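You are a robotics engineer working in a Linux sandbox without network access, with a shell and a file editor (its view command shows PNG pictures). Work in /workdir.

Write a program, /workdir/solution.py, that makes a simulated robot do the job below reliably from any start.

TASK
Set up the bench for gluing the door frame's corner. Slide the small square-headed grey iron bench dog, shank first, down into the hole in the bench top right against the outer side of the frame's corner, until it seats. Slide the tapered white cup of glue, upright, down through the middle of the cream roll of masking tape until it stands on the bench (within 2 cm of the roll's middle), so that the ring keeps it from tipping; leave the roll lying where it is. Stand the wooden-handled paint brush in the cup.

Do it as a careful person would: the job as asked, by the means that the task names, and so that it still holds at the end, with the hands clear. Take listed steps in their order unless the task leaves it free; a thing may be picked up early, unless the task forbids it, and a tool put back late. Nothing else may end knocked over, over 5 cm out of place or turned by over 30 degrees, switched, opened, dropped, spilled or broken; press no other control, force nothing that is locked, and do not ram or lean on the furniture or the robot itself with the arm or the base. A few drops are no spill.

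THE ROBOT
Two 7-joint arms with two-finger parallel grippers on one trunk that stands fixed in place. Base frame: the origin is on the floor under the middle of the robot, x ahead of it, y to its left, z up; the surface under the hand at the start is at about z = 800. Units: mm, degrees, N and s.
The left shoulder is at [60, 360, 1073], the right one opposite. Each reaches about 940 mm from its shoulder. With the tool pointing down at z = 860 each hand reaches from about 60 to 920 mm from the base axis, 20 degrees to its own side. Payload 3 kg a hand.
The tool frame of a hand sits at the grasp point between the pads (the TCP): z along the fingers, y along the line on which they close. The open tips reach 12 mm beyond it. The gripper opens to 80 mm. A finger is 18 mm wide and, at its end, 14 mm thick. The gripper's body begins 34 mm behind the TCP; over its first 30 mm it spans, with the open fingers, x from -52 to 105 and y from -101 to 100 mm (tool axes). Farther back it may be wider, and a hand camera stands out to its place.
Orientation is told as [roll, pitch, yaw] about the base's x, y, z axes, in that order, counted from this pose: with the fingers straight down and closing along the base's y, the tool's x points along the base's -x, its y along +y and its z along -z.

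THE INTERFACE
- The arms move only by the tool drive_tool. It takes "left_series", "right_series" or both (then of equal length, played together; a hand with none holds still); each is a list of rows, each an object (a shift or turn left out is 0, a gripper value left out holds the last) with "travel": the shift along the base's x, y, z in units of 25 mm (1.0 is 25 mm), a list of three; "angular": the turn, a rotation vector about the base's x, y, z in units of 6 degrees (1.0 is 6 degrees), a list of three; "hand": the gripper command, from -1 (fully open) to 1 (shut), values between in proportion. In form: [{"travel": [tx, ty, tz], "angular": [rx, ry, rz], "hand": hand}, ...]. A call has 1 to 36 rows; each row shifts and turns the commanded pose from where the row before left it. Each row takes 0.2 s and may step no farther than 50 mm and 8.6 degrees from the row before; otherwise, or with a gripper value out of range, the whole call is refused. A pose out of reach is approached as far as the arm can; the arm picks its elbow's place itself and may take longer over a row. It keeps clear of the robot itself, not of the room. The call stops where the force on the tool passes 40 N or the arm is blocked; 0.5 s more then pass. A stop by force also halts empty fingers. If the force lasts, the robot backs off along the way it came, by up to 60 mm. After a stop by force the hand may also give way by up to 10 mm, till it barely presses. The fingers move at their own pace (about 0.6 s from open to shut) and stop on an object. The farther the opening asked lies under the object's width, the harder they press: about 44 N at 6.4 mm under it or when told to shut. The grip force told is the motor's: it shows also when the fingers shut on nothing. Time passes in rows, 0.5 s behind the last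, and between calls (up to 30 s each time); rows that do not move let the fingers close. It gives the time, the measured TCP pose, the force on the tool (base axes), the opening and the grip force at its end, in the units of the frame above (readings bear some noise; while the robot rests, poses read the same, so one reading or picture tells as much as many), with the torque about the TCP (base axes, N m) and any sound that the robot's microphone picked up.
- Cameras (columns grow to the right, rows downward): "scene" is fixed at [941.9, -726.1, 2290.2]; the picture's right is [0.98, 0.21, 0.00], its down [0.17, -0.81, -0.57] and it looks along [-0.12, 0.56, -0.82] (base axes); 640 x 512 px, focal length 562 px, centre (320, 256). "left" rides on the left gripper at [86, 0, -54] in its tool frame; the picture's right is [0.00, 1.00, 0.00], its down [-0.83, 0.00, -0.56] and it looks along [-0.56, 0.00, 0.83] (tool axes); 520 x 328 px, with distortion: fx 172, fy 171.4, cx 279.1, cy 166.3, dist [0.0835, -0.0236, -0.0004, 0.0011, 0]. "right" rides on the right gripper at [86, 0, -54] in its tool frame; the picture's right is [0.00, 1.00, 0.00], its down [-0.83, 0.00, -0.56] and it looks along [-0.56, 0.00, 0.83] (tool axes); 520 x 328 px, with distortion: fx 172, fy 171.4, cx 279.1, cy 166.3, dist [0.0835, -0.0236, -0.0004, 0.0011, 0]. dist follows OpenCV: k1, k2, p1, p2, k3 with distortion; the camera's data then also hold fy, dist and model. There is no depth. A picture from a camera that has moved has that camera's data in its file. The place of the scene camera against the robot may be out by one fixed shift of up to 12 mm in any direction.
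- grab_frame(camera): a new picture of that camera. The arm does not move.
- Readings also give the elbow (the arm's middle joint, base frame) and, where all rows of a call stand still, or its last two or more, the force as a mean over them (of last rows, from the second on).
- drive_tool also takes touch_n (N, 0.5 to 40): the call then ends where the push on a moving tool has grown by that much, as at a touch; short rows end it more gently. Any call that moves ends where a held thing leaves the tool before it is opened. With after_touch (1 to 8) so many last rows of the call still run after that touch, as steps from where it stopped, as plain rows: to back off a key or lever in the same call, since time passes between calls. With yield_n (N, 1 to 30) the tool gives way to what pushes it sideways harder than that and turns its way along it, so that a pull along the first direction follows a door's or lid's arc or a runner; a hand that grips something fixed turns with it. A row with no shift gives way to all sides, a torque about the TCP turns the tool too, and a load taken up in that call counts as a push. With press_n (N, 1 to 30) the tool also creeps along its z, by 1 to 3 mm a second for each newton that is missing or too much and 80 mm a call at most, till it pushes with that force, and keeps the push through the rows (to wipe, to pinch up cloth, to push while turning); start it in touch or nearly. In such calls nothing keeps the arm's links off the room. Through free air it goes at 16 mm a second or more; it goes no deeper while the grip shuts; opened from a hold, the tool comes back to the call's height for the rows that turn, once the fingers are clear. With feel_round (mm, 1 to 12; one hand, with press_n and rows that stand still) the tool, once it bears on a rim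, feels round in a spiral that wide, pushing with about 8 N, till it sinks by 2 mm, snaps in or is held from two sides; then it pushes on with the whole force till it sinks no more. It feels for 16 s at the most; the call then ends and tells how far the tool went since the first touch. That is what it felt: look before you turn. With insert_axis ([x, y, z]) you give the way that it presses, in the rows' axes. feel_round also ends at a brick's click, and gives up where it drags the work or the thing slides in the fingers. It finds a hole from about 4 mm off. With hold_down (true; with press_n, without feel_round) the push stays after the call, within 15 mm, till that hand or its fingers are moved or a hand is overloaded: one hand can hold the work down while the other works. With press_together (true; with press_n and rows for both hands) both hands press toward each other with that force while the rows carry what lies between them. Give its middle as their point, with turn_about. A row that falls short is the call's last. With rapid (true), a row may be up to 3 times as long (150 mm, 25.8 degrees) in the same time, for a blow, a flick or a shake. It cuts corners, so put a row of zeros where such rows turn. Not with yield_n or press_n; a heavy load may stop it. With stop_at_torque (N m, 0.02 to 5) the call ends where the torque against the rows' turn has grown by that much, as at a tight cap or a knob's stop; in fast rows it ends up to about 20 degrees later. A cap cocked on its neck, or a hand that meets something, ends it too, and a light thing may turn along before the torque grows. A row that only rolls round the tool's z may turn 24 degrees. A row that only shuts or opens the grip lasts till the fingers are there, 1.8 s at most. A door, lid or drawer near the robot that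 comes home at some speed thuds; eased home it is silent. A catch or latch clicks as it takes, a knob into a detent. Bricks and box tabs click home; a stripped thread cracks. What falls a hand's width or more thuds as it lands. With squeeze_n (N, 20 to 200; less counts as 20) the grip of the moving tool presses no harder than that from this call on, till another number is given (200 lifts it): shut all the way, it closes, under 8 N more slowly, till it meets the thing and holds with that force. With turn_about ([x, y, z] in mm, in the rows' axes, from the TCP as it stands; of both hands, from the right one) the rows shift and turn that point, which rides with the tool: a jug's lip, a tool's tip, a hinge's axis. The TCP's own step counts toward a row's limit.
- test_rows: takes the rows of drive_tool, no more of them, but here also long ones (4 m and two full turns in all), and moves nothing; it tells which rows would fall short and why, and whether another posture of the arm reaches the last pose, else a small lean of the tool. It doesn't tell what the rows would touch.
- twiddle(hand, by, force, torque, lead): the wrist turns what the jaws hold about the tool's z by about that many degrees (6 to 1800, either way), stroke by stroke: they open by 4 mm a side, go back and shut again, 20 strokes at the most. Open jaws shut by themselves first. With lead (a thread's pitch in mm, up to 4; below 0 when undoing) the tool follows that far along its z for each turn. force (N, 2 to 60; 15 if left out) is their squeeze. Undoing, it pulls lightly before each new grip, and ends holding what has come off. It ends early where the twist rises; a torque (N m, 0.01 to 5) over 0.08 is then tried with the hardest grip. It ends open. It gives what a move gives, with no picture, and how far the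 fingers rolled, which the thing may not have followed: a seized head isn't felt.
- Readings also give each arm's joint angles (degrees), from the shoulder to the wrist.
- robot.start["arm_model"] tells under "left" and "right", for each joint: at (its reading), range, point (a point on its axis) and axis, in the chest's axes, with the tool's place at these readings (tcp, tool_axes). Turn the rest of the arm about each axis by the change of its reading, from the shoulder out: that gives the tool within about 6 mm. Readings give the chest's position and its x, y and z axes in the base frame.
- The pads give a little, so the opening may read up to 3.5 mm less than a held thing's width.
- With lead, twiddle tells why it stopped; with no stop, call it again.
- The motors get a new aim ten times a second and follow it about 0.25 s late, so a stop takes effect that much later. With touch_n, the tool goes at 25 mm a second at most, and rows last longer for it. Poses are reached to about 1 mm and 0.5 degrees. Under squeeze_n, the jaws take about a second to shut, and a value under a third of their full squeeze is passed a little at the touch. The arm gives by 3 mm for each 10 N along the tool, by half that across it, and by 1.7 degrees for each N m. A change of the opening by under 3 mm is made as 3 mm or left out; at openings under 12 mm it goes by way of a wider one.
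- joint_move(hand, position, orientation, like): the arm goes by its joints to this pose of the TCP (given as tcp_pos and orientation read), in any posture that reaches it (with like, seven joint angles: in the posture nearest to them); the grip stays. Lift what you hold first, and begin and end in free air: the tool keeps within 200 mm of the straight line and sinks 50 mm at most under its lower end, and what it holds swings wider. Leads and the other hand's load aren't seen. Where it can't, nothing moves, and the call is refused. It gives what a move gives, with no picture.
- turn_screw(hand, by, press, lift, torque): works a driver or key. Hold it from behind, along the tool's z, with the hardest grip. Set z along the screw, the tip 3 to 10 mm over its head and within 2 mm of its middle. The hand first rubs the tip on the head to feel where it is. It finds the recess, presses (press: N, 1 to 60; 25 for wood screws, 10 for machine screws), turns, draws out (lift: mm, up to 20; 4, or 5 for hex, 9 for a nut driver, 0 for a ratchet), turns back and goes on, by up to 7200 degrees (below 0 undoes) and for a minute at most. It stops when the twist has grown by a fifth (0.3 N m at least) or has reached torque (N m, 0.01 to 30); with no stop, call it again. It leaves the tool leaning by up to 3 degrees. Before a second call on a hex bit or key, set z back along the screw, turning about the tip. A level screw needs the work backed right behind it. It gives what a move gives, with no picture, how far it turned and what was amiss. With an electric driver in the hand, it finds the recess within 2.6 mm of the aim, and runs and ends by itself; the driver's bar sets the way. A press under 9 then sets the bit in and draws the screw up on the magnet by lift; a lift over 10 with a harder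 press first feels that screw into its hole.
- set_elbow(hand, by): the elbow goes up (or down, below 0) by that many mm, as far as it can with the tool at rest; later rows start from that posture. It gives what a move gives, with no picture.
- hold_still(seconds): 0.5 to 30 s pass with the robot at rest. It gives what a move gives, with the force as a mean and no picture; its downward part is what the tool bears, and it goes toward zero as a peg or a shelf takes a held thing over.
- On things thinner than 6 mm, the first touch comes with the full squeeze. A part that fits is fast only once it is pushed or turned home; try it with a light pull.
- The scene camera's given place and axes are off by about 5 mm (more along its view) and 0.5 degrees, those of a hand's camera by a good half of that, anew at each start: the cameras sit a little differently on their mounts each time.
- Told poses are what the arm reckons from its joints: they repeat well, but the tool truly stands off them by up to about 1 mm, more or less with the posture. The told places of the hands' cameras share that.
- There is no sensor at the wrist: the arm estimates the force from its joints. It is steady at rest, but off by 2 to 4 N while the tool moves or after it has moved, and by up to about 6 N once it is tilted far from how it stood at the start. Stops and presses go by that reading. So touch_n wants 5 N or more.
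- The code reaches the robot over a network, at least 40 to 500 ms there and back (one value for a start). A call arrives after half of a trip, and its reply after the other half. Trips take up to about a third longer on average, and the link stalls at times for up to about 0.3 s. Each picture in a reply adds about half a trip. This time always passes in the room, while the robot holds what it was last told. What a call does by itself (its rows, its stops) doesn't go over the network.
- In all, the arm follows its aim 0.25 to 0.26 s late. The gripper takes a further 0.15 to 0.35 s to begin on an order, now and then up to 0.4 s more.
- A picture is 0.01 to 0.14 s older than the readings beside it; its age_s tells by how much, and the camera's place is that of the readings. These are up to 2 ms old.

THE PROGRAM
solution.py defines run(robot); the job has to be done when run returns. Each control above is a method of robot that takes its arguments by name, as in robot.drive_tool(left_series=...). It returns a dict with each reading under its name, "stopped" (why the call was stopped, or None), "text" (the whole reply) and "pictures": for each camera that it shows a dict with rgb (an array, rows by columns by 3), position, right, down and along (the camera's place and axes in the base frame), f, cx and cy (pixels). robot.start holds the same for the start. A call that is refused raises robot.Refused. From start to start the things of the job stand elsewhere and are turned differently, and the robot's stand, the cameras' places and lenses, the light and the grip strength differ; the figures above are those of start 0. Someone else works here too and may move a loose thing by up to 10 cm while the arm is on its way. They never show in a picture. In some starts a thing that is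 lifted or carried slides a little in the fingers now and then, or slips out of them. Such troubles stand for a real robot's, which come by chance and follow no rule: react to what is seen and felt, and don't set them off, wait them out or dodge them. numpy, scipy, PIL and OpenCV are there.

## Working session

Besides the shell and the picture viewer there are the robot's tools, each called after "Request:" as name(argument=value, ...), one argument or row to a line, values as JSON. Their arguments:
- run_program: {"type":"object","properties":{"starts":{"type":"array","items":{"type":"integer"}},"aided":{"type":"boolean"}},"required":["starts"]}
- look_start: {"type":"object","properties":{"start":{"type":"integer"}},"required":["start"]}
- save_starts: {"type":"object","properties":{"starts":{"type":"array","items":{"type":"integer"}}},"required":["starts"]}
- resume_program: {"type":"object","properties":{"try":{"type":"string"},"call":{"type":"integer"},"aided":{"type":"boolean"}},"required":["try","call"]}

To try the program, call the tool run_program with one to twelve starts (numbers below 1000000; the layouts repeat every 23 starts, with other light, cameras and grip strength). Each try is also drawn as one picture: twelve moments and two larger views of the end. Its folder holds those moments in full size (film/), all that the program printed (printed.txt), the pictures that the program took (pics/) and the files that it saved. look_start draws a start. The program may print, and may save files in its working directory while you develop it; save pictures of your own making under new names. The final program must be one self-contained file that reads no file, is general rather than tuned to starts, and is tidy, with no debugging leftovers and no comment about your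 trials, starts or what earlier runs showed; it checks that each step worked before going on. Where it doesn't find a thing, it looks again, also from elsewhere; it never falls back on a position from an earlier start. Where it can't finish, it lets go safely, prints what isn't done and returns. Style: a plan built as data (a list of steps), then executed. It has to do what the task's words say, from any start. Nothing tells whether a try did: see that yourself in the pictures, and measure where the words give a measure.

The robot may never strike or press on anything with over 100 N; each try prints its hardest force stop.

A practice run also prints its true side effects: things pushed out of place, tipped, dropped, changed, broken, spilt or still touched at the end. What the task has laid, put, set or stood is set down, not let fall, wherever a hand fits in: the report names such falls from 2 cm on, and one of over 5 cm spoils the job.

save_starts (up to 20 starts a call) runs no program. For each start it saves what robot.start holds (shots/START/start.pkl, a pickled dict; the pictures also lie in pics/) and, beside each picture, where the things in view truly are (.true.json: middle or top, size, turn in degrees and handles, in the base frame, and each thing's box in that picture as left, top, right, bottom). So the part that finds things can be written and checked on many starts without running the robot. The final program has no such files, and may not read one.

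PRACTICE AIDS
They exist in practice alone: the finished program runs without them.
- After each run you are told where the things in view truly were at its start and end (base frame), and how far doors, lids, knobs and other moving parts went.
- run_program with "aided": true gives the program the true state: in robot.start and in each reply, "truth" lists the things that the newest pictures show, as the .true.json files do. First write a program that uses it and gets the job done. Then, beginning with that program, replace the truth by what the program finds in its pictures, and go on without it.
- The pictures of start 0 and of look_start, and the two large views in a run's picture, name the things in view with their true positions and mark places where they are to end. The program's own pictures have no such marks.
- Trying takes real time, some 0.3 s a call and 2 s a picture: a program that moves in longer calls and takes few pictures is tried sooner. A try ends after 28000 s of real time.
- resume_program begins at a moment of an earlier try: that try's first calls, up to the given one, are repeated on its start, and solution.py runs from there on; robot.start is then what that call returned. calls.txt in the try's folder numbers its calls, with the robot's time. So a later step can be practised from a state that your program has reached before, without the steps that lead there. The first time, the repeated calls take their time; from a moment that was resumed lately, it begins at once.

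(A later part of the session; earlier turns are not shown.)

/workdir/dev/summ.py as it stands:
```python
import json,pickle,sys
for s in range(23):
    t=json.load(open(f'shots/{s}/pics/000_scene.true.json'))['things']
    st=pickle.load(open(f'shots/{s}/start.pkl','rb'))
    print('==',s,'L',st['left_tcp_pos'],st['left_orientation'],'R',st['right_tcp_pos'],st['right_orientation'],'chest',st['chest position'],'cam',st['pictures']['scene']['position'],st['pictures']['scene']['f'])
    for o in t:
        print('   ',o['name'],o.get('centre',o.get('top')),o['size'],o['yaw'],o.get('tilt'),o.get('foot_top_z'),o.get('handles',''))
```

```bash
cd /workdir; ls; ls dev dev/parts runs | head -80; cat dev/parts/00_head.py dev/parts/20_arm.py
```

```text
dev
pics
runs
shots
solution.py
start0
dev:
a.png
b.png
cams.py
collect.py
geo.py
h0.png
kin.py
m0.png
m1.png
m2.png
m3.png
parts
summ.py
t1.py
t2.py
t3.py
t4.py
t5.py
xlib.py

dev/parts:
00_head.py
20_arm.py

runs:
003_start0
004_start0
005_start0
006_start0
007_start0
008_start0
009_start10
009_start11
009_start23
009_start5
010_start10
010_start11
010_start23
011_start1
011_start10
011_start11
011_start2
011_start23
011_start6
012_start24
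012_start25
012_start26
"""Set up the bench for gluing: seat the bench dog, stand the cup in the tape roll, stand the brush in the cup.

Lengths are in mm and angles in degrees, in the robot's base frame unless said otherwise.
"""
from dataclasses import dataclass

import cv2
import numpy as np
from scipy.optimize import least_squares
from scipy.spatial.transform import Rotation

BENCH = 800.0
X, Y, Z = np.eye(3)


class Setback(Exception):
    """A step did not work out; it may be tried afresh."""


# ---------------------------------------------------------------- geometry

def turn(vector):
    """The rotation matrix of a rotation vector."""
    return Rotation.from_rotvec(vector, degrees=True).as_matrix()


def turn_between(first, second):
    """The rotation vector that takes one orientation to another."""
    return Rotation.from_matrix(second @ first.T).as_rotvec(degrees=True)


def norm(vector):
    return np.linalg.norm(vector, axis=-1)


def wrap(angle):
    return (angle + 180) % 360 - 180


def bearing(vector):
    return np.degrees(np.arctan2(vector[1], vector[0]))


def heading(angle):
    angle = np.radians(angle)
    return np.stack([np.cos(angle), np.sin(angle), 0 * angle], -1)


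@dataclass
class Pose:
    p: np.ndarray
    R: np.ndarray

    def __matmul__(self, other):
        return Pose(self.p + self.R @ other.p, self.R @ other.R)

    def __call__(self, points):
        return np.asarray(points, float) @ self.R.T + self.p

    def inverse(self):
        return Pose(-self.R.T @ self.p, self.R.T)

    def shifted(self, by):
        return Pose(self.p + by, self.R)

    def at_height(self, z):
        return self.shifted((z - self.p[2]) * Z)

    def toward(self, other, share):
        return Pose(self.p + share * (other.p - self.p), turn(share * turn_between(self.R, other.R)) @ self.R)


def on_bench(x, y, yaw=0.0):
    return Pose(np.array([x, y, BENCH]), turn(yaw * Z))


TOOL_DOWN = np.diag([-1.0, 1.0, -1.0])


def pointing(yaw, lean=0.0):
    """A tool orientation: fingers down, the camera facing along yaw; a positive lean raises the camera."""
    return turn(yaw * Z) @ turn(lean * Y) @ TOOL_DOWN


# ---------------------------------------------------------------- arms

class Joints:
    """An arm's kinematics, for choosing postures that are well inside the joints' ranges."""

    EASY = np.array([0.0, 0.0, 0.0, 120.0, 0.0, 60.0, -45.0])
    PULL = np.array([0.5, 0.15, 0.5, 0.05, 0.15, 0.05, 0.03])

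    def __init__(self, start, side):
        model = start["arm_model"][side]
        chest = Pose(np.array(start["chest position"]), np.array(start["chest axes"]).T)
        self.zero = np.array(model["at"])
        self.low, self.high = np.array(model["range"]).T
        self.points = chest(model["point"])
        self.axes = np.array(model["axis"]) @ chest.R.T
        self.axes /= norm(self.axes)[:, None]
        self.tool = chest @ Pose(np.array(model["tcp"]), np.array(model["tool_axes"]).T)

    def forward(self, angles):
        link = Pose(np.zeros(3), np.eye(3))
        points, axes = [], []
        for R, point, axis in zip(turn(self.axes * (angles - self.zero)[:, None]), self.points, self.axes):
            points.append(link(point))
            axes.append(link.R @ axis)
            link = link @ Pose(point - R @ point, R)
        return link @ self.tool, np.array(points), np.array(axes)

    def solve(self, goal, angles):
        """Joint angles near the given ones that put the tool at the goal, or None."""
        low, high = self.low + 6, self.high - 6
        for round_ in range(40):
            tool, points, axes = self.forward(angles)
            error = np.r_[(goal.p - tool.p) / 300, np.radians(turn_between(tool.R, goal.R))]
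            if round_ >= 12 and norm(error) < 0.003:
                return angles if points[3, 2] > BENCH + 330 else None
            jacobian = np.r_[np.cross(axes, tool.p - points).T / 300, axes.T]
            freedom = np.clip(np.minimum(angles - low, high - angles) / 15, 0.02, 1)
            inverse = (jacobian * freedom).T @ np.linalg.inv((jacobian * freedom) @ jacobian.T + 1e-3 * np.eye(6))
            step = inverse @ error
            if round_ < 12:
                step += (np.eye(7) - inverse @ jacobian) @ (self.PULL * np.radians(self.EASY - angles))
            angles = np.clip(angles + np.degrees(step) * min(1, 0.5 / np.abs(step).max()), low, high)
        return None

    def strain(self, angles):
        """0 for an easy posture; more near a joint's end, with the arm stretched or the wrist straight."""
        if angles is None:
            return np.inf
        room = np.r_[np.minimum(angles - self.low, self.high - angles), angles[3] - 30, angles[5] + 10]
        return np.sum(np.maximum(1 - room / 25, 0) ** 2) + ((angles[0] - angles[2]) / 200) ** 2

    def posture(self, goal):
        found = [self.solve(goal, np.r_[self.EASY[:6], roll]) for roll in (-45.0, -160.0, 70.0)]
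        return min(found, key=self.strain)


class Arm:
    """One arm with its gripper and camera. Both arms share the dict of the newest readings."""

    def __init__(self, robot, side, readings):
        self.robot, self.side, self.readings = robot, side, readings
        self.joints = Joints(robot.start, side)
        self.mount_error = np.zeros(6)
        picture = robot.start["pictures"][side]
        self.mount = self.pose.inverse() @ View(picture).pose

    def read(self, name):
        return np.array(self.readings[f"{self.side}_{name}"], float)

    @property
    def pose(self):
        return Pose(self.read("tcp_pos"),
                    Rotation.from_euler("xyz", self.read("orientation"), degrees=True).as_matrix() @ TOOL_DOWN)

    @property
    def opening(self):
        return float(self.read("grip_width"))

    def drive(self, rows, **options):
        """Play rows; tell why they were stopped, if they were."""
        for first in range(0, len(rows), 36):
            self.readings.update(self.robot.drive_tool(**{f"{self.side}_series": rows[first:first + 36]}, **options))
            if self.readings["stopped"]:
                break
        return self.readings["stopped"]

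    def rows(self, poses, speed, spin):
        rows, last = [], self.pose
        for pose in poses:
            shift, rotation = pose.p - last.p, turn_between(last.R, pose.R)
            count = int(np.ceil(max(norm(shift) / speed, norm(rotation) / spin, 0.01) / 0.2))
            rows += [{"travel": (shift / count / 25).tolist(), "angular": (rotation / count / 6).tolist()}] * count
            last = pose
        return rows

    def move(self, *poses, speed=150, spin=40, opening=None):
        """Go through the poses on straight lines, in free air."""
        rows = self.rows(poses, speed, spin)
        if opening is not None:
            rows[0] = dict(rows[0], hand=1 - opening / 40)
        stopped = self.drive(rows)
        if stopped:
            raise Setback(f"the {self.side} hand was {stopped}")
        if norm(self.pose.p - poses[-1].p) > 6 or norm(turn_between(self.pose.R, poses[-1].R)) > 4:
            raise Setback(f"the {self.side} hand fell short of its goal")

    def feel(self, pose, speed=20, force=6):
        """Go toward the pose until something is touched; tell whether it was."""
        return bool(self.drive(self.rows([pose], speed, 10), touch_n=force))

    def grip(self, opening):
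        self.drive([{"hand": 1 - opening / 40}])

    def rise(self, height):
        if self.pose.p[2] < height - 3:
            self.move(self.pose.at_height(height))

    def travel(self, goal, angles=None):
        """Take the empty hand to the goal from above, in an easy posture."""
        angles = self.joints.posture(goal) if angles is None else angles
        if angles is None:
            raise Setback(f"the {self.side} hand cannot reach there")
        if np.abs(angles - self.read("joint angles")).max() < 25:
            height = max(self.pose.p[2], goal.p[2])
            self.move(self.pose.at_height(height), goal.at_height(height), goal)
            return
        self.rise(BENCH + 220)
        above = goal.at_height(max(goal.p[2], BENCH + 220))
        orientation = Rotation.from_matrix(above.R @ TOOL_DOWN).as_euler("xyz", degrees=True)
        self.readings.update(self.robot.joint_move(hand=self.side, position=above.p.tolist(),
                                                   orientation=orientation.tolist(), like=angles.tolist()))
        self.move(goal)

    def viewpoint(self, target, yaw, lean, distance):
        """The tool pose from which the camera has the target in its open view."""
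        camera = Pose(np.zeros(3), pointing(yaw, lean)) @ self.mount
        pose = Pose(target - camera(distance * np.array([0, -0.14, 0.99])), pointing(yaw, lean))
        return pose.at_height(max(pose.p[2], BENCH + 110))

    def look(self):
        self.readings.update(self.robot.hold_still(seconds=0.5))
        picture = self.robot.grab_frame(camera=self.side)["pictures"][self.side]
        return View(picture, self.mount_error, self.pose, self.opening)
```

```bash
cd /workdir; cat dev/collect.py; cat dev/geo.py; python3 dev/summ.py | cut -c1-260 | head -60
```

```text
import pickle
class View:
    def __init__(s,p,*a):
        A=np.array([p['right'],p['down'],p['along']],float); u,_,vt=np.linalg.svd(A); s.pose=Pose(np.array(p['position']),(u@vt).T); s.pic=dict(p)
def run(robot):
    rd=dict(robot.start); L=Arm(robot,'left',rd); R=Arm(robot,'right',rd); S=[]; known={}
    def T():
        for o in rd['truth']: known[o['name']]=o
    def shot(a,tag):
        v=a.look(); T(); S.append(dict(pic=v.pic,side=a.side,tag=tag,p=a.pose.p,R=a.pose.R,w=a.opening,truth=dict(known),q=a.read('joint angles')))
    def go(a,poses,tag):
        best=min(((a.joints.strain(a.joints.posture(p))+.05*i,i) for i,p in enumerate(poses)))
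        try: a.travel(poses[best[1]]); shot(a,tag)
        except (Setback,robot.Refused) as e: print('FAIL',tag,best,e)
    def C(n,z): return np.r_[known[n].get('centre',known[n].get('top'))[:2],z]
    def P(x,y,z,yaw,lean): return Pose(np.array([x,y,z],float),pointing(yaw,lean))
    T()
    L.travel(P(380,680,1150,45,0))
    go(R,[P(520,-330,1080,0,15)],'survey'); go(R,[P(520,-60,1080,0,15)],'survey')
    for yaw in(-55,55,0): go(R,[R.viewpoint(C('dog hole',800),yaw,l,190) for l in(-10,0)],'hole')
    for yaw in(-40,40): go(R,[R.viewpoint(C('iron bench dog',860),yaw,l,150) for l in(0,15)],'dog')
    d=C('iron bench dog',866); yaw=(known['iron bench dog']['yaw']+45)%90-45
    R.move(Pose(d+40*Z,pointing(yaw,12)),opening=52); shot(R,'dogpre'); shot(R,'dogpre')
    d=C('iron bench dog',866); yaw=(known['iron bench dog']['yaw']+45)%90-45
    try:
        R.move(Pose(d+40*Z,pointing(yaw,12))); R.move(Pose(d,pointing(yaw,12)),speed=60); shot(R,'dogat'); R.grip(0)
        hole=C('dog hole',896); mid=hole+[-110,-170,0]
        R.move(Pose(d+30*Z,pointing(yaw,12)),speed=60)
        if d[1]<hole[1]-330: R.move(R.pose.shifted(70*Y),speed=80)
        if norm(C('glue cup',896)-hole)>130:
            R.move(Pose(hole-[15,20,0],pointing(0,12)),speed=80); shot(R,'doghand')
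        else: shot(R,'doghand')
        rng=np.random.default_rng(int(d[0])); yaw=rng.uniform(-70,70)
        R.move(Pose(mid,pointing(yaw,12)),speed=80); R.move(Pose(mid-18*Z,pointing(yaw,rng.choice([-14,38]))))
        R.grip(60)
    except Setback as e: print(e)
    R.grip(80); R.rise(950); R.move(R.pose); T()
    for yaw in(-40,40): go(R,[R.viewpoint(C('iron bench dog',820),yaw,l,160) for l in(0,15)],'fallen')
    go(R,[P(520,-200,1080,0,15)],'fallensurvey')
    R.travel(P(380,-600,1150,-40,0))
    go(L,[P(500,100,1080,0,15)],'survey'); go(L,[P(500,420,1080,0,15)],'survey'); go(L,[P(720,330,1080,0,0)],'survey')
    if 'masking tape' in known:
        for yaw in(-55,55,0): go(L,[L.viewpoint(C('masking tape',825),yaw,l,200) for l in(0,-15,-30)],'tape')
    else: print('no tape')
    for yaw in(-30,30): go(L,[L.viewpoint(C('glue cup',850),yaw,l,190) for l in(0,15,30)],'cup')
    go(L,[L.viewpoint(C('paint brush',810),y,l,240) for l in(10,25,40) for y in(0,-45,45)],'brush')
    pickle.dump(S,open('data.pkl','wb')); print(len(S),rd['time_s'],known['iron bench dog'])
import numpy as np, cv2
from scipy.spatial.transform import Rotation as Rot
class Cam:
    def __init__(s,p,err=np.zeros(6)):
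        s.rgb=p['rgb']; A=np.array([p['right'],p['down'],p['along']],float)
        u,_,vt=np.linalg.svd(A); A=u@vt
        s.pos=np.array(p['position'],float)+A.T@err[:3]; s.A=Rot.from_rotvec(err[3:],degrees=True).as_matrix()@A
        s.f=np.array([p['f'],p.get('fy',p['f'])]); s.c=np.array([p['cx'],p['cy']]); s.k=np.array(p.get('dist',np.zeros(5)),float)
    def proj(s,P):
        q=(np.asarray(P,float)-s.pos)@s.A.T; z=np.maximum(q[...,2],1e-3); x,y=q[...,0]/z,q[...,1]/z
        r2=x*x+y*y; k1,k2,p1,p2,k3=s.k; bad=r2>3.9; r2=np.minimum(r2,4); g=1+r2*(k1+r2*(k2+r2*k3))
        uv=np.stack([x*g+2*p1*x*y+p2*(r2+2*x*x),y*g+p1*(r2+2*y*y)+2*p2*x*y],-1)*s.f+s.c
        uv[bad]=-1000
        return uv
    def ray(s,uv):
        K=np.array([[s.f[0],0,s.c[0]],[0,s.f[1],s.c[1]],[0,0,1]])
        n=cv2.undistortPointsIter(np.array(uv,float).reshape(-1,1,2),K,s.k,None,None,(3,50,1e-6)).reshape(-1,2)
        return np.c_[n,np.ones(len(n))]@s.A
    def onz(s,uv,z):
        d=s.ray(uv); return s.pos+d*((z-s.pos[2])/d[:,2])[:,None]
    def plane(s,o,ex,ey,nx,ny):
        g=np.array(o)+np.arange(nx)[None,:,None]*np.array(ex)+np.arange(ny)[:,None,None]*np.array(ey)
        uv=s.proj(g).astype(np.float32); return cv2.remap(s.rgb,uv[...,0],uv[...,1],cv2.INTER_CUBIC)
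def mont(ims,n):
    ims=list(ims); H=max(i.shape[0] for i in ims); W=max(i.shape[1] for i in ims)
    ims=[np.pad(i,((0,H-i.shape[0]),(0,W-i.shape[1]),(0,0))) for i in ims]
    while len(ims)%n: ims.append(ims[0]*0)
    return np.vstack([np.hstack(ims[i:i+n]) for i in range(0,len(ims),n)])
def save(n,rgb): cv2.imwrite(n,np.ascontiguousarray(rgb[...,::-1]))
def grid(im,step):
    im=im.copy()
    for a in range(0,max(im.shape),step):
        for b in range(0,max(im.shape),step): cv2.circle(im,(a,b),1,(0,255,0),-1)
    return im
== 0 L [496.5, 201.3, 1092.9] [0.0, 0.0, 0.0] R [481.6, -178.0, 1141.5] [0.0, 0.0, 0.0] chest [-0.1, 0.0, 1073.1] cam [ 941.9 -726.1 2290.2] 561.8
    iron bench dog [454.0, -259.0, 837.0] [28.0, 28.0, 75.0] 21.0 0 [800.0, 875.0] 
    dog hole [598.0, -80.0, 760.0] [22.0, 22.0] -90.0 None None 
    glue cup [455.0, -90.0, 838.0] [78.0, 76.0, 75.0] 171.0 0 [800.0, 875.0] 
    bench end [1080.0, 550.0, 800.0] [740.0, 900.0] -90.0 None None 
    paint brush [452.0, 206.0, 808.0] [220.0, 51.0, 17.0] 173.0 0 [800.0, 817.0] [[516.0, 199.0, 808.0]]
    masking tape [777.0, 303.0, 812.0] [112.0, 112.0, 25.0] -90.0 0 [800.0, 825.0] 
    tape measure [537.0, -440.0, 833.0] [72.0, 32.0, 67.0] -90.0 1 [800.0, 867.0] 
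== 1 L [541.3, 211.8, 1146.7] [0.1, 0.0, -0.1] R [532.3, -247.0, 1139.4] [0.0, 0.0, 0.0] chest [0.0, -0.0, 1072.9] cam [1480.8 1292.  2075.5] 702.7
    iron bench dog [536.0, -276.0, 837.0] [28.0, 28.0, 75.0] -17.0 0 [800.0, 875.0] 
    dog hole [598.0, -180.0, 760.0] [22.0, 22.0] -90.0 None None 
    glue cup [589.0, 156.0, 838.0] [78.0, 76.0, 75.0] 80.0 0 [800.0, 875.0] 
    bench end [1080.0, 450.0, 800.0] [740.0, 900.0] -90.0 None None 
    paint brush [373.0, -4.0, 808.0] [220.0, 51.0, 17.0] 135.0 0 [800.0, 817.0] [[419.0, -50.0, 808.0]]
    tape measure [537.0, -540.0, 833.0] [72.0, 32.0, 67.0] -90.0 1 [800.0, 867.0] 
== 2 L [522.8, 441.9, 1182.5] [0.0, 0.0, 0.0] R [595.2, -163.3, 1121.1] [0.0, 0.0, 0.0] chest [-0.1, -0.0, 1073.1] cam [1518.4 -481.1 1795.3] 510.0
    iron bench dog [502.0, -207.0, 837.0] [28.0, 28.0, 75.0] -65.0 0 [800.0, 875.0] 
    dog hole [598.0, -80.0, 760.0] [22.0, 22.0] -90.0 None None 
    glue cup [496.0, 149.0, 838.0] [78.0, 76.0, 75.0] -40.0 0 [800.0, 875.0] 
    bench end [1080.0, 550.0, 800.0] [740.0, 900.0] -90.0 None None 
    paint brush [544.0, 465.0, 808.0] [220.0, 51.0, 17.0] 34.0 0 [800.0, 817.0] [[491.0, 429.0, 808.0]]
    tape measure [537.0, -440.0, 833.0] [72.0, 32.0, 67.0] -90.0 1 [800.0, 867.0] 
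    masking tape [690.0, 305.0, 812.0] [112.0, 112.0, 25.0] -90.0 0 [800.0, 825.0] 
== 3 L [420.7, 322.2, 1123.8] [-0.1, 0.0, 0.0] R [654.8, -112.6, 1146.2] [0.0, 0.0, 0.0] chest [-0.1, 0.0, 1072.9] cam [1543.1 -537.6 1882.1] 489.0
    iron bench dog [462.0, -401.0, 837.0] [28.0, 28.0, 75.0] 8.0 0 [800.0, 875.0] 
    dog hole [598.0, -80.0, 760.0] [22.0, 22.0] -90.0 None None 
    glue cup [403.0, 257.0, 838.0] [78.0, 76.0, 75.0] -177.0 0 [800.0, 875.0] 
    bench end [1080.0, 550.0, 800.0] [740.0, 900.0] -90.0 None None 
    paint brush [272.0, 397.0, 808.0] [220.0, 51.0, 17.0] 107.0 0 [800.0, 817.0] [[290.0, 335.0, 808.0]]
== 4 L [498.6, 166.8, 1191.0] [0.0, 0.0, 0.0] R [637.9, -275.8, 1132.7] [0.1, -0.1, -0.1] chest [0.1, 0.0, 1073.0] cam [1578.6 -251.2 1880.5] 436.1
    iron bench dog [581.0, -384.0, 837.0] [28.0, 28.0, 75.0] 48.0 0 [800.0, 875.0] 
    dog hole [598.0, -130.0, 760.0] [22.0, 22.0] -90.0 None None 
    glue cup [503.0, -155.0, 838.0] [78.0, 76.0, 75.0] -85.0 0 [800.0, 875.0] 
    bench end [1080.0, 500.0, 800.0] [740.0, 900.0] -90.0 None None 
    paint brush [311.0, 230.0, 808.0] [220.0, 51.0, 17.0] -151.0 0 [800.0, 817.0] [[367.0, 261.0, 808.0]]
    tape measure [537.0, -490.0, 833.0] [72.0, 32.0, 67.0] -90.0 1 [800.0, 867.0] 
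    masking tape [661.0, 336.0, 812.0] [112.0, 112.0, 25.0] -90.0 0 [800.0, 825.0] 
== 5 L [506.3, 201.1, 1091.1] [0.0, 0.0, -0.1] R [623.7, -212.0, 1119.8] [0.0, 0.0, 0.0] chest [-0.2, -0.0, 1073.1] cam [1150.5 1272.5 1792.2] 546.5
    iron bench dog [462.0, -296.0, 837.0] [28.0, 28.0, 75.0] -126.0 0 [800.0, 875.0] 
    dog hole [598.0, -130.0, 760.0] [22.0, 22.0] -90.0 None None 
    glue cup [450.0, -89.0, 838.0] [78.0, 76.0, 75.0] -15.0 0 [800.0, 875.0] 
    bench end [1080.0, 500.0, 800.0] [740.0, 900.0] -90.0 None None 
    paint brush [462.0, 348.0, 808.0] [220.0, 51.0, 17.0] 137.0 0 [800.0, 817.0] [[509.0, 304.0, 808.0]]
    masking tape [662.0, 223.0, 812.0] [112.0, 112.0, 25.0] -90.0 0 [800.0, 825.0] 
    tape measure [537.0, -490.0, 833.0] [72.0, 32.0, 67.0] -90.0 1 [800.0, 867.0] 
== 6 L [465.3, 313.0, 1180.0] [0.0, 0.0, 0.0] R [675.0, -142.5, 1160.2] [0.0, 0.0, -0.1] chest [-0.1, -0.1, 1073.0] cam [1411.7 -167.  1958.6] 373.5
    iron bench dog [616.0, -268.0, 837.0] [28.0, 28.0, 75.0] -56.0 0 [800.0, 875.0] 
    dog hole [648.0, -30.0, 760.0] [22.0, 22.0] -90.0 None None 
    glue cup [332.0, 148.0, 838.0] [78.0, 76.0, 75.0] 161.0 0 [800.0, 875.0] 
    bench end [1130.0, 600.0, 800.0] [740.0, 900.0] -90.0 None None 
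    paint brush [544.0, 430.0, 808.0] [220.0, 51.0, 17.0] 109.0 0 [800.0, 817.0] [[565.0, 369.0, 808.0]]
    tape measure [587.0, -390.0, 833.0] [72.0, 32.0, 67.0] -90.0 1 [800.0, 867.0] 
== 7 L [529.2, 117.9, 1170.5] [0.0, 0.0, 0.0] R [596.1, -365.8, 1186.5] [0.0, 0.1, -0.1] chest [-0.0, 0.1, 1073.2] cam [ 764.7 -628.7 1910.7] 485.0
    iron bench dog [595.0, -357.0, 837.0] [28.0, 28.0, 75.0] 180.0 0 [800.0, 875.0] 
    dog hole [648.0, -230.0, 760.0] [22.0, 22.0] -90.0 None None 
    glue cup [724.0, -19.0, 838.0] [78.0, 76.0, 75.0] -21.0 0 [800.0, 875.0] 
    bench end [1130.0, 400.0, 800.0] [740.0, 900.0] -90.0 None None 
    paint brush [584.0, 92.0, 808.0] [220.0, 51.0, 17.0] 118.0 0 [800.0, 817.0] [[614.0, 35.0, 808.0]]
    tape measure [587.0, -590.0, 833.0] [72.0, 32.0, 67.0] -90.0 1 [800.0, 867.0] 
    masking tape [756.0, 193.0, 812.0] [112.0, 112.0, 25.0] -90.0 0 [800.0, 825.0] 
```

Request:
run_program(
  starts=[27,28,29,30,31,32,33,34,35,36],
  aided=true,
)

```text
start 27: the program ran to its end; ended at 141 s after 108 calls; force stops 0; side effects: none; picture: runs/013_start27/film.png
truly, at the start (base frame, mm): iron bench dog middle [581.0, -384.0, 837.0], turned 48.0 degrees; dog hole top [598.0, -130.0, 760.0], turned -90.0 degrees; glue cup middle [503.0, -155.0, 838.0], turned -84.0 degrees; bench end top [1080.0, 500.0, 800.0], turned -90.0 degrees; paint brush middle [311.0, 230.0, 808.0], turned -151.0 degrees; masking tape middle [661.0, 336.0, 812.0], turned -90.0 degrees; tape measure middle [537.0, -490.0, 833.0], turned -90.0 degrees; brush water pot middle [890.0, 470.0, 847.0], turned -90.0 degrees
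truly, at the end (base frame, mm): iron bench dog middle [491.0, -310.0, 814.0], turned 83.0 degrees; dog hole top [598.0, -130.0, 760.0], turned -90.0 degrees; glue cup middle [503.0, -155.0, 838.0], turned -84.0 degrees; bench end top [1080.0, 500.0, 800.0], turned -90.0 degrees; paint brush middle [311.0, 230.0, 808.0], turned -151.0 degrees; masking tape middle [661.0, 336.0, 812.0], turned -90.0 degrees; tape measure middle [537.0, -490.0, 833.0], turned -90.0 degrees; packing block middle [300.0, 650.0, 820.0], turned -90.0 degrees
23 140.8 {'name': 'iron bench dog', 'centre': [491.0, -310.0, 814.0], 'size': [28.0, 28.0, 75.0], 'yaw': 83.0, 'tilt': 90, 'foot_top_z': [800.0, 828.0]}

start 28: the program ran to its end; ended at 147 s after 106 calls; force stops 0; side effects: none; picture: runs/013_start28/film.png
truly, at the start (base frame, mm): iron bench dog middle [462.0, -296.0, 837.0], turned -126.0 degrees; dog hole top [598.0, -130.0, 760.0], turned -90.0 degrees; glue cup middle [450.0, -89.0, 838.0], turned -15.0 degrees; bench end top [1080.0, 500.0, 800.0], turned -90.0 degrees; paint brush middle [462.0, 348.0, 808.0], turned 137.0 degrees; tape measure middle [537.0, -490.0, 833.0], turned -90.0 degrees; masking tape middle [662.0, 223.0, 812.0], turned -90.0 degrees
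truly, at the end (base frame, mm): iron bench dog middle [495.0, -290.0, 837.0], turned -35.0 degrees; dog hole top [598.0, -130.0, 760.0], turned -90.0 degrees; glue cup middle [450.0, -89.0, 838.0], turned -15.0 degrees; bench end top [1080.0, 500.0, 800.0], turned -90.0 degrees; paint brush middle [462.0, 348.0, 808.0], turned 137.0 degrees; masking tape middle [662.0, 223.0, 812.0], turned -90.0 degrees; packing block middle [450.0, 650.0, 820.0], turned -90.0 degrees; tape measure middle [537.0, -490.0, 833.0], turned -90.0 degrees; packing block middle [300.0, 650.0, 820.0], turned -90.0 degrees
23 147.0 {'name': 'iron bench dog', 'centre': [495.0, -290.0, 837.0], 'size': [28.0, 28.0, 75.0], 'yaw': -35.0, 'tilt': 0, 'foot_top_z': [800.0, 875.0]}

start 29: the program ran to its end; ended at 117 s after 95 calls; force stops 0; side effects: none; picture: runs/013_start29/film.png
truly, at the start (base frame, mm): iron bench dog middle [616.0, -268.0, 837.0], turned -56.0 degrees; dog hole top [648.0, -30.0, 760.0], turned -90.0 degrees; glue cup middle [332.0, 148.0, 838.0], turned 161.0 degrees; bench end top [1130.0, 600.0, 800.0], turned -90.0 degrees; paint brush middle [544.0, 430.0, 808.0], turned 109.0 degrees; tape measure middle [587.0, -390.0, 833.0], turned -90.0 degrees
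truly, at the end (base frame, mm): iron bench dog middle [628.0, -185.0, 837.0], turned 111.0 degrees; dog hole top [648.0, -30.0, 760.0], turned -90.0 degrees; glue cup middle [332.0, 148.0, 838.0], turned 161.0 degrees; bench end top [1130.0, 600.0, 800.0], turned -90.0 degrees; paint brush middle [544.0, 430.0, 808.0], turned 109.0 degrees; packing block middle [500.0, 750.0, 820.0], turned -90.0 degrees; packing block middle [350.0, 750.0, 820.0], turned -90.0 degrees; brush water pot middle [940.0, 570.0, 847.0], turned -90.0 degrees; tape measure middle [587.0, -390.0, 833.0], turned -90.0 degrees
the right hand was stopped in row 14 (right hand): the held thing left the tool; the commanded pose is now the measured one
FAIL tape (inf, 0) the left hand cannot reach there
FAIL tape (inf, 0) the left hand cannot reach there
20 116.8 {'name': 'iron bench dog', 'centre': [628.0, -185.0, 837.0], 'size': [28.0, 28.0, 75.0], 'yaw': 111.0, 'tilt': 180, 'foot_top_z': [800.0, 875.0]}

start 30: the program ran to its end; ended at 125 s after 102 calls; force stops 0; side effects: none; picture: runs/013_start30/film.png
truly, at the start (base frame, mm): iron bench dog middle [595.0, -357.0, 837.0], turned 180.0 degrees; dog hole top [648.0, -230.0, 760.0], turned -90.0 degrees; glue cup middle [724.0, -19.0, 838.0], turned -21.0 degrees; bench end top [1130.0, 400.0, 800.0], turned -90.0 degrees; paint brush middle [584.0, 92.0, 808.0], turned 118.0 degrees; masking tape middle [756.0, 193.0, 812.0], turned -90.0 degrees; tape measure middle [587.0, -590.0, 833.0], turned -90.0 degrees
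truly, at the end (base frame, mm): iron bench dog middle [579.0, -426.0, 814.0], turned 154.0 degrees; dog hole top [648.0, -230.0, 760.0], turned -90.0 degrees; glue cup middle [724.0, -19.0, 838.0], turned -21.0 degrees; bench end top [1130.0, 400.0, 800.0], turned -90.0 degrees; paint brush middle [584.0, 92.0, 808.0], turned 118.0 degrees; masking tape middle [756.0, 193.0, 812.0], turned -90.0 degrees; tape measure middle [587.0, -590.0, 833.0], turned -90.0 degrees
the right hand was stopped in row 8 (right hand): the held thing left the tool; the commanded pose is now the measured one
22 124.6 {'name': 'iron bench dog', 'centre': [579.0, -426.0, 814.0], 'size': [28.0, 28.0, 75.0], 'yaw': 154.0, 'tilt': 90, 'foot_top_z': [800.0, 828.0]}

start 31: the program ran to its end; ended at 160 s after 108 calls; force stops 0; side effects: none; picture: runs/013_start31/film.png
truly, at the start (base frame, mm): iron bench dog middle [523.0, -331.0, 837.0], turned -92.0 degrees; dog hole top [598.0, -130.0, 760.0], turned -90.0 degrees; glue cup middle [503.0, -119.0, 838.0], turned 127.0 degrees; bench end top [1080.0, 500.0, 800.0], turned -90.0 degrees; paint brush middle [478.0, 99.0, 808.0], turned 131.0 degrees; tape measure middle [537.0, -490.0, 833.0], turned -90.0 degrees
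truly, at the end (base frame, mm): iron bench dog middle [488.0, -297.0, 814.0], turned -165.0 degrees; dog hole top [598.0, -130.0, 760.0], turned -90.0 degrees; glue cup middle [503.0, -119.0, 838.0], turned 127.0 degrees; bench end top [1080.0, 500.0, 800.0], turned -90.0 degrees; paint brush middle [478.0, 99.0, 808.0], turned 131.0 degrees; tape measure middle [537.0, -490.0, 833.0], turned -90.0 degrees; masking tape middle [829.0, 325.0, 812.0], turned -90.0 degrees
23 159.8 {'name': 'iron bench dog', 'centre': [488.0, -297.0, 814.0], 'size': [28.0, 28.0, 75.0], 'yaw': -165.0, 'tilt': 90, 'foot_top_z': [800.0, 828.0]}

start 32: the program ran to its end; ended at 150 s after 109 calls; force stops 0; side effects: none; picture: runs/013_start32/film.png
truly, at the start (base frame, mm): iron bench dog middle [546.0, -104.0, 837.0], turned -49.0 degrees; glue cup middle [717.0, 348.0, 838.0], turned 46.0 degrees; bench end top [1130.0, 600.0, 800.0], turned -90.0 degrees; paint brush middle [583.0, 146.0, 808.0], turned -76.0 degrees
truly, at the end (base frame, mm): iron bench dog middle [528.0, -178.0, 814.0], turned -52.0 degrees; dog hole top [648.0, -30.0, 760.0], turned -90.0 degrees; glue cup middle [717.0, 348.0, 838.0], turned 46.0 degrees; bench end top [1130.0, 600.0, 800.0], turned -90.0 degrees; paint brush middle [583.0, 146.0, 808.0], turned -76.0 degrees; masking tape middle [843.0, 448.0, 812.0], turned -90.0 degrees; tape measure middle [587.0, -390.0, 833.0], turned -90.0 degrees
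23 149.3 {'name': 'iron bench dog', 'centre': [528.0, -178.0, 814.0], 'size': [28.0, 28.0, 75.0], 'yaw': -52.0, 'tilt': 90, 'foot_top_z': [800.0, 828.0]}

start 33: the program ran to its end; ended at 149 s after 111 calls; force stops 0; side effects: none; picture: runs/013_start33/film.png
truly, at the start (base frame, mm): iron bench dog middle [580.0, 14.0, 837.0], turned 87.0 degrees; dog hole top [598.0, 120.0, 760.0], turned -90.0 degrees; glue cup middle [480.0, 347.0, 838.0], turned 102.0 degrees; bench end top [1080.0, 750.0, 800.0], turned -90.0 degrees; paint brush middle [513.0, 513.0, 808.0], turned 145.0 degrees
truly, at the end (base frame, mm): iron bench dog middle [487.0, -45.0, 814.0], turned 26.0 degrees; dog hole top [598.0, 120.0, 760.0], turned -90.0 degrees; glue cup middle [480.0, 347.0, 838.0], turned 102.0 degrees; bench end top [1080.0, 750.0, 800.0], turned -90.0 degrees; paint brush middle [513.0, 513.0, 808.0], turned 145.0 degrees; masking tape middle [878.0, 499.0, 812.0], turned -90.0 degrees; packing block middle [450.0, 900.0, 820.0], turned -90.0 degrees; brush water pot middle [890.0, 720.0, 847.0], turned -90.0 degrees
23 148.6 {'name': 'iron bench dog', 'centre': [487.0, -45.0, 814.0], 'size': [28.0, 28.0, 75.0], 'yaw': 26.0, 'tilt': 90, 'foot_top_z': [800.0, 828.0]}

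start 34: the program ran to its end; ended at 144 s after 109 calls; force stops 0; side effects: none; picture: runs/013_start34/film.png
truly, at the start (base frame, mm): iron bench dog middle [568.0, -264.0, 837.0], turned -64.0 degrees; dog hole top [598.0, -80.0, 760.0], turned -90.0 degrees; glue cup middle [337.0, 77.0, 838.0], turned -159.0 degrees; bench end top [1080.0, 550.0, 800.0], turned -90.0 degrees; paint brush middle [513.0, 287.0, 808.0], turned 146.0 degrees; tape measure middle [537.0, -440.0, 833.0], turned -90.0 degrees; masking tape middle [797.0, 220.0, 812.0], turned -90.0 degrees
truly, at the end (base frame, mm): iron bench dog middle [502.0, -256.0, 814.0], turned -42.0 degrees; dog hole top [598.0, -80.0, 760.0], turned -90.0 degrees; glue cup middle [337.0, 77.0, 838.0], turned -159.0 degrees; bench end top [1080.0, 550.0, 800.0], turned -90.0 degrees; paint brush middle [513.0, 287.0, 808.0], turned 146.0 degrees; masking tape middle [797.0, 220.0, 812.0], turned -90.0 degrees; tape measure middle [537.0, -440.0, 833.0], turned -90.0 degrees; packing block middle [450.0, 700.0, 820.0], turned -90.0 degrees
23 143.9 {'name': 'iron bench dog', 'centre': [502.0, -256.0, 814.0], 'size': [28.0, 28.0, 75.0], 'yaw': -42.0, 'tilt': 90, 'foot_top_z': [800.0, 828.0]}

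start 35: the program ran to its end; ended at 142 s after 106 calls; force stops 0; side effects: none; picture: runs/013_start35/film.png
truly, at the start (base frame, mm): iron bench dog middle [504.0, -441.0, 837.0], turned 140.0 degrees; dog hole top [598.0, -180.0, 760.0], turned -90.0 degrees; glue cup middle [416.0, -33.0, 838.0], turned -162.0 degrees; bench end top [1080.0, 450.0, 800.0], turned -90.0 degrees; paint brush middle [418.0, 150.0, 808.0], turned 64.0 degrees; tape measure middle [537.0, -540.0, 833.0], turned -90.0 degrees; masking tape middle [759.0, 388.0, 812.0], turned -90.0 degrees
truly, at the end (base frame, mm): iron bench dog middle [486.0, -289.0, 814.0], turned -159.0 degrees; dog hole top [598.0, -180.0, 760.0], turned -90.0 degrees; glue cup middle [416.0, -33.0, 838.0], turned -162.0 degrees; bench end top [1080.0, 450.0, 800.0], turned -90.0 degrees; paint brush middle [418.0, 150.0, 808.0], turned 64.0 degrees; tape measure middle [537.0, -540.0, 833.0], turned -90.0 degrees; masking tape middle [759.0, 388.0, 812.0], turned -90.0 degrees
the right hand was stopped in row 7 (right hand): the held thing left the tool; the commanded pose is now the measured one
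22 141.9 {'name': 'iron bench dog', 'centre': [486.0, -289.0, 814.0], 'size': [28.0, 28.0, 75.0], 'yaw': -159.0, 'tilt': 90, 'foot_top_z': [800.0, 828.0]}

start 36: the program ran to its end; ended at 147 s after 109 calls; force stops 0; side effects: none; picture: runs/013_start36/film.png
truly, at the start (base frame, mm): iron bench dog middle [556.0, -254.0, 837.0], turned -153.0 degrees; dog hole top [598.0, -80.0, 760.0], turned -90.0 degrees; glue cup middle [345.0, 158.0, 838.0], turned -92.0 degrees; bench end top [1080.0, 550.0, 800.0], turned -90.0 degrees; paint brush middle [343.0, 407.0, 808.0], turned 125.0 degrees; masking tape middle [641.0, 475.0, 812.0], turned -90.0 degrees; packing block middle [450.0, 700.0, 820.0], turned -90.0 degrees; packing block middle [300.0, 700.0, 820.0], turned -90.0 degrees
truly, at the end (base frame, mm): iron bench dog middle [432.0, -256.0, 814.0], turned -113.0 degrees; dog hole top [598.0, -80.0, 760.0], turned -90.0 degrees; glue cup middle [345.0, 158.0, 838.0], turned -92.0 degrees; bench end top [1080.0, 550.0, 800.0], turned -90.0 degrees; paint brush middle [343.0, 407.0, 808.0], turned 125.0 degrees; masking tape middle [641.0, 475.0, 812.0], turned -90.0 degrees; packing block middle [450.0, 700.0, 820.0], turned -90.0 degrees; packing block middle [300.0, 700.0, 820.0], turned -90.0 degrees; tape measure middle [537.0, -440.0, 833.0], turned -90.0 degrees
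23 146.9 {'name': 'iron bench dog', 'centre': [432.0, -256.0, 814.0], 'size': [28.0, 28.0, 75.0], 'yaw': -113.0, 'tilt': 90, 'foot_top_z': [800.0, 828.0]}
```

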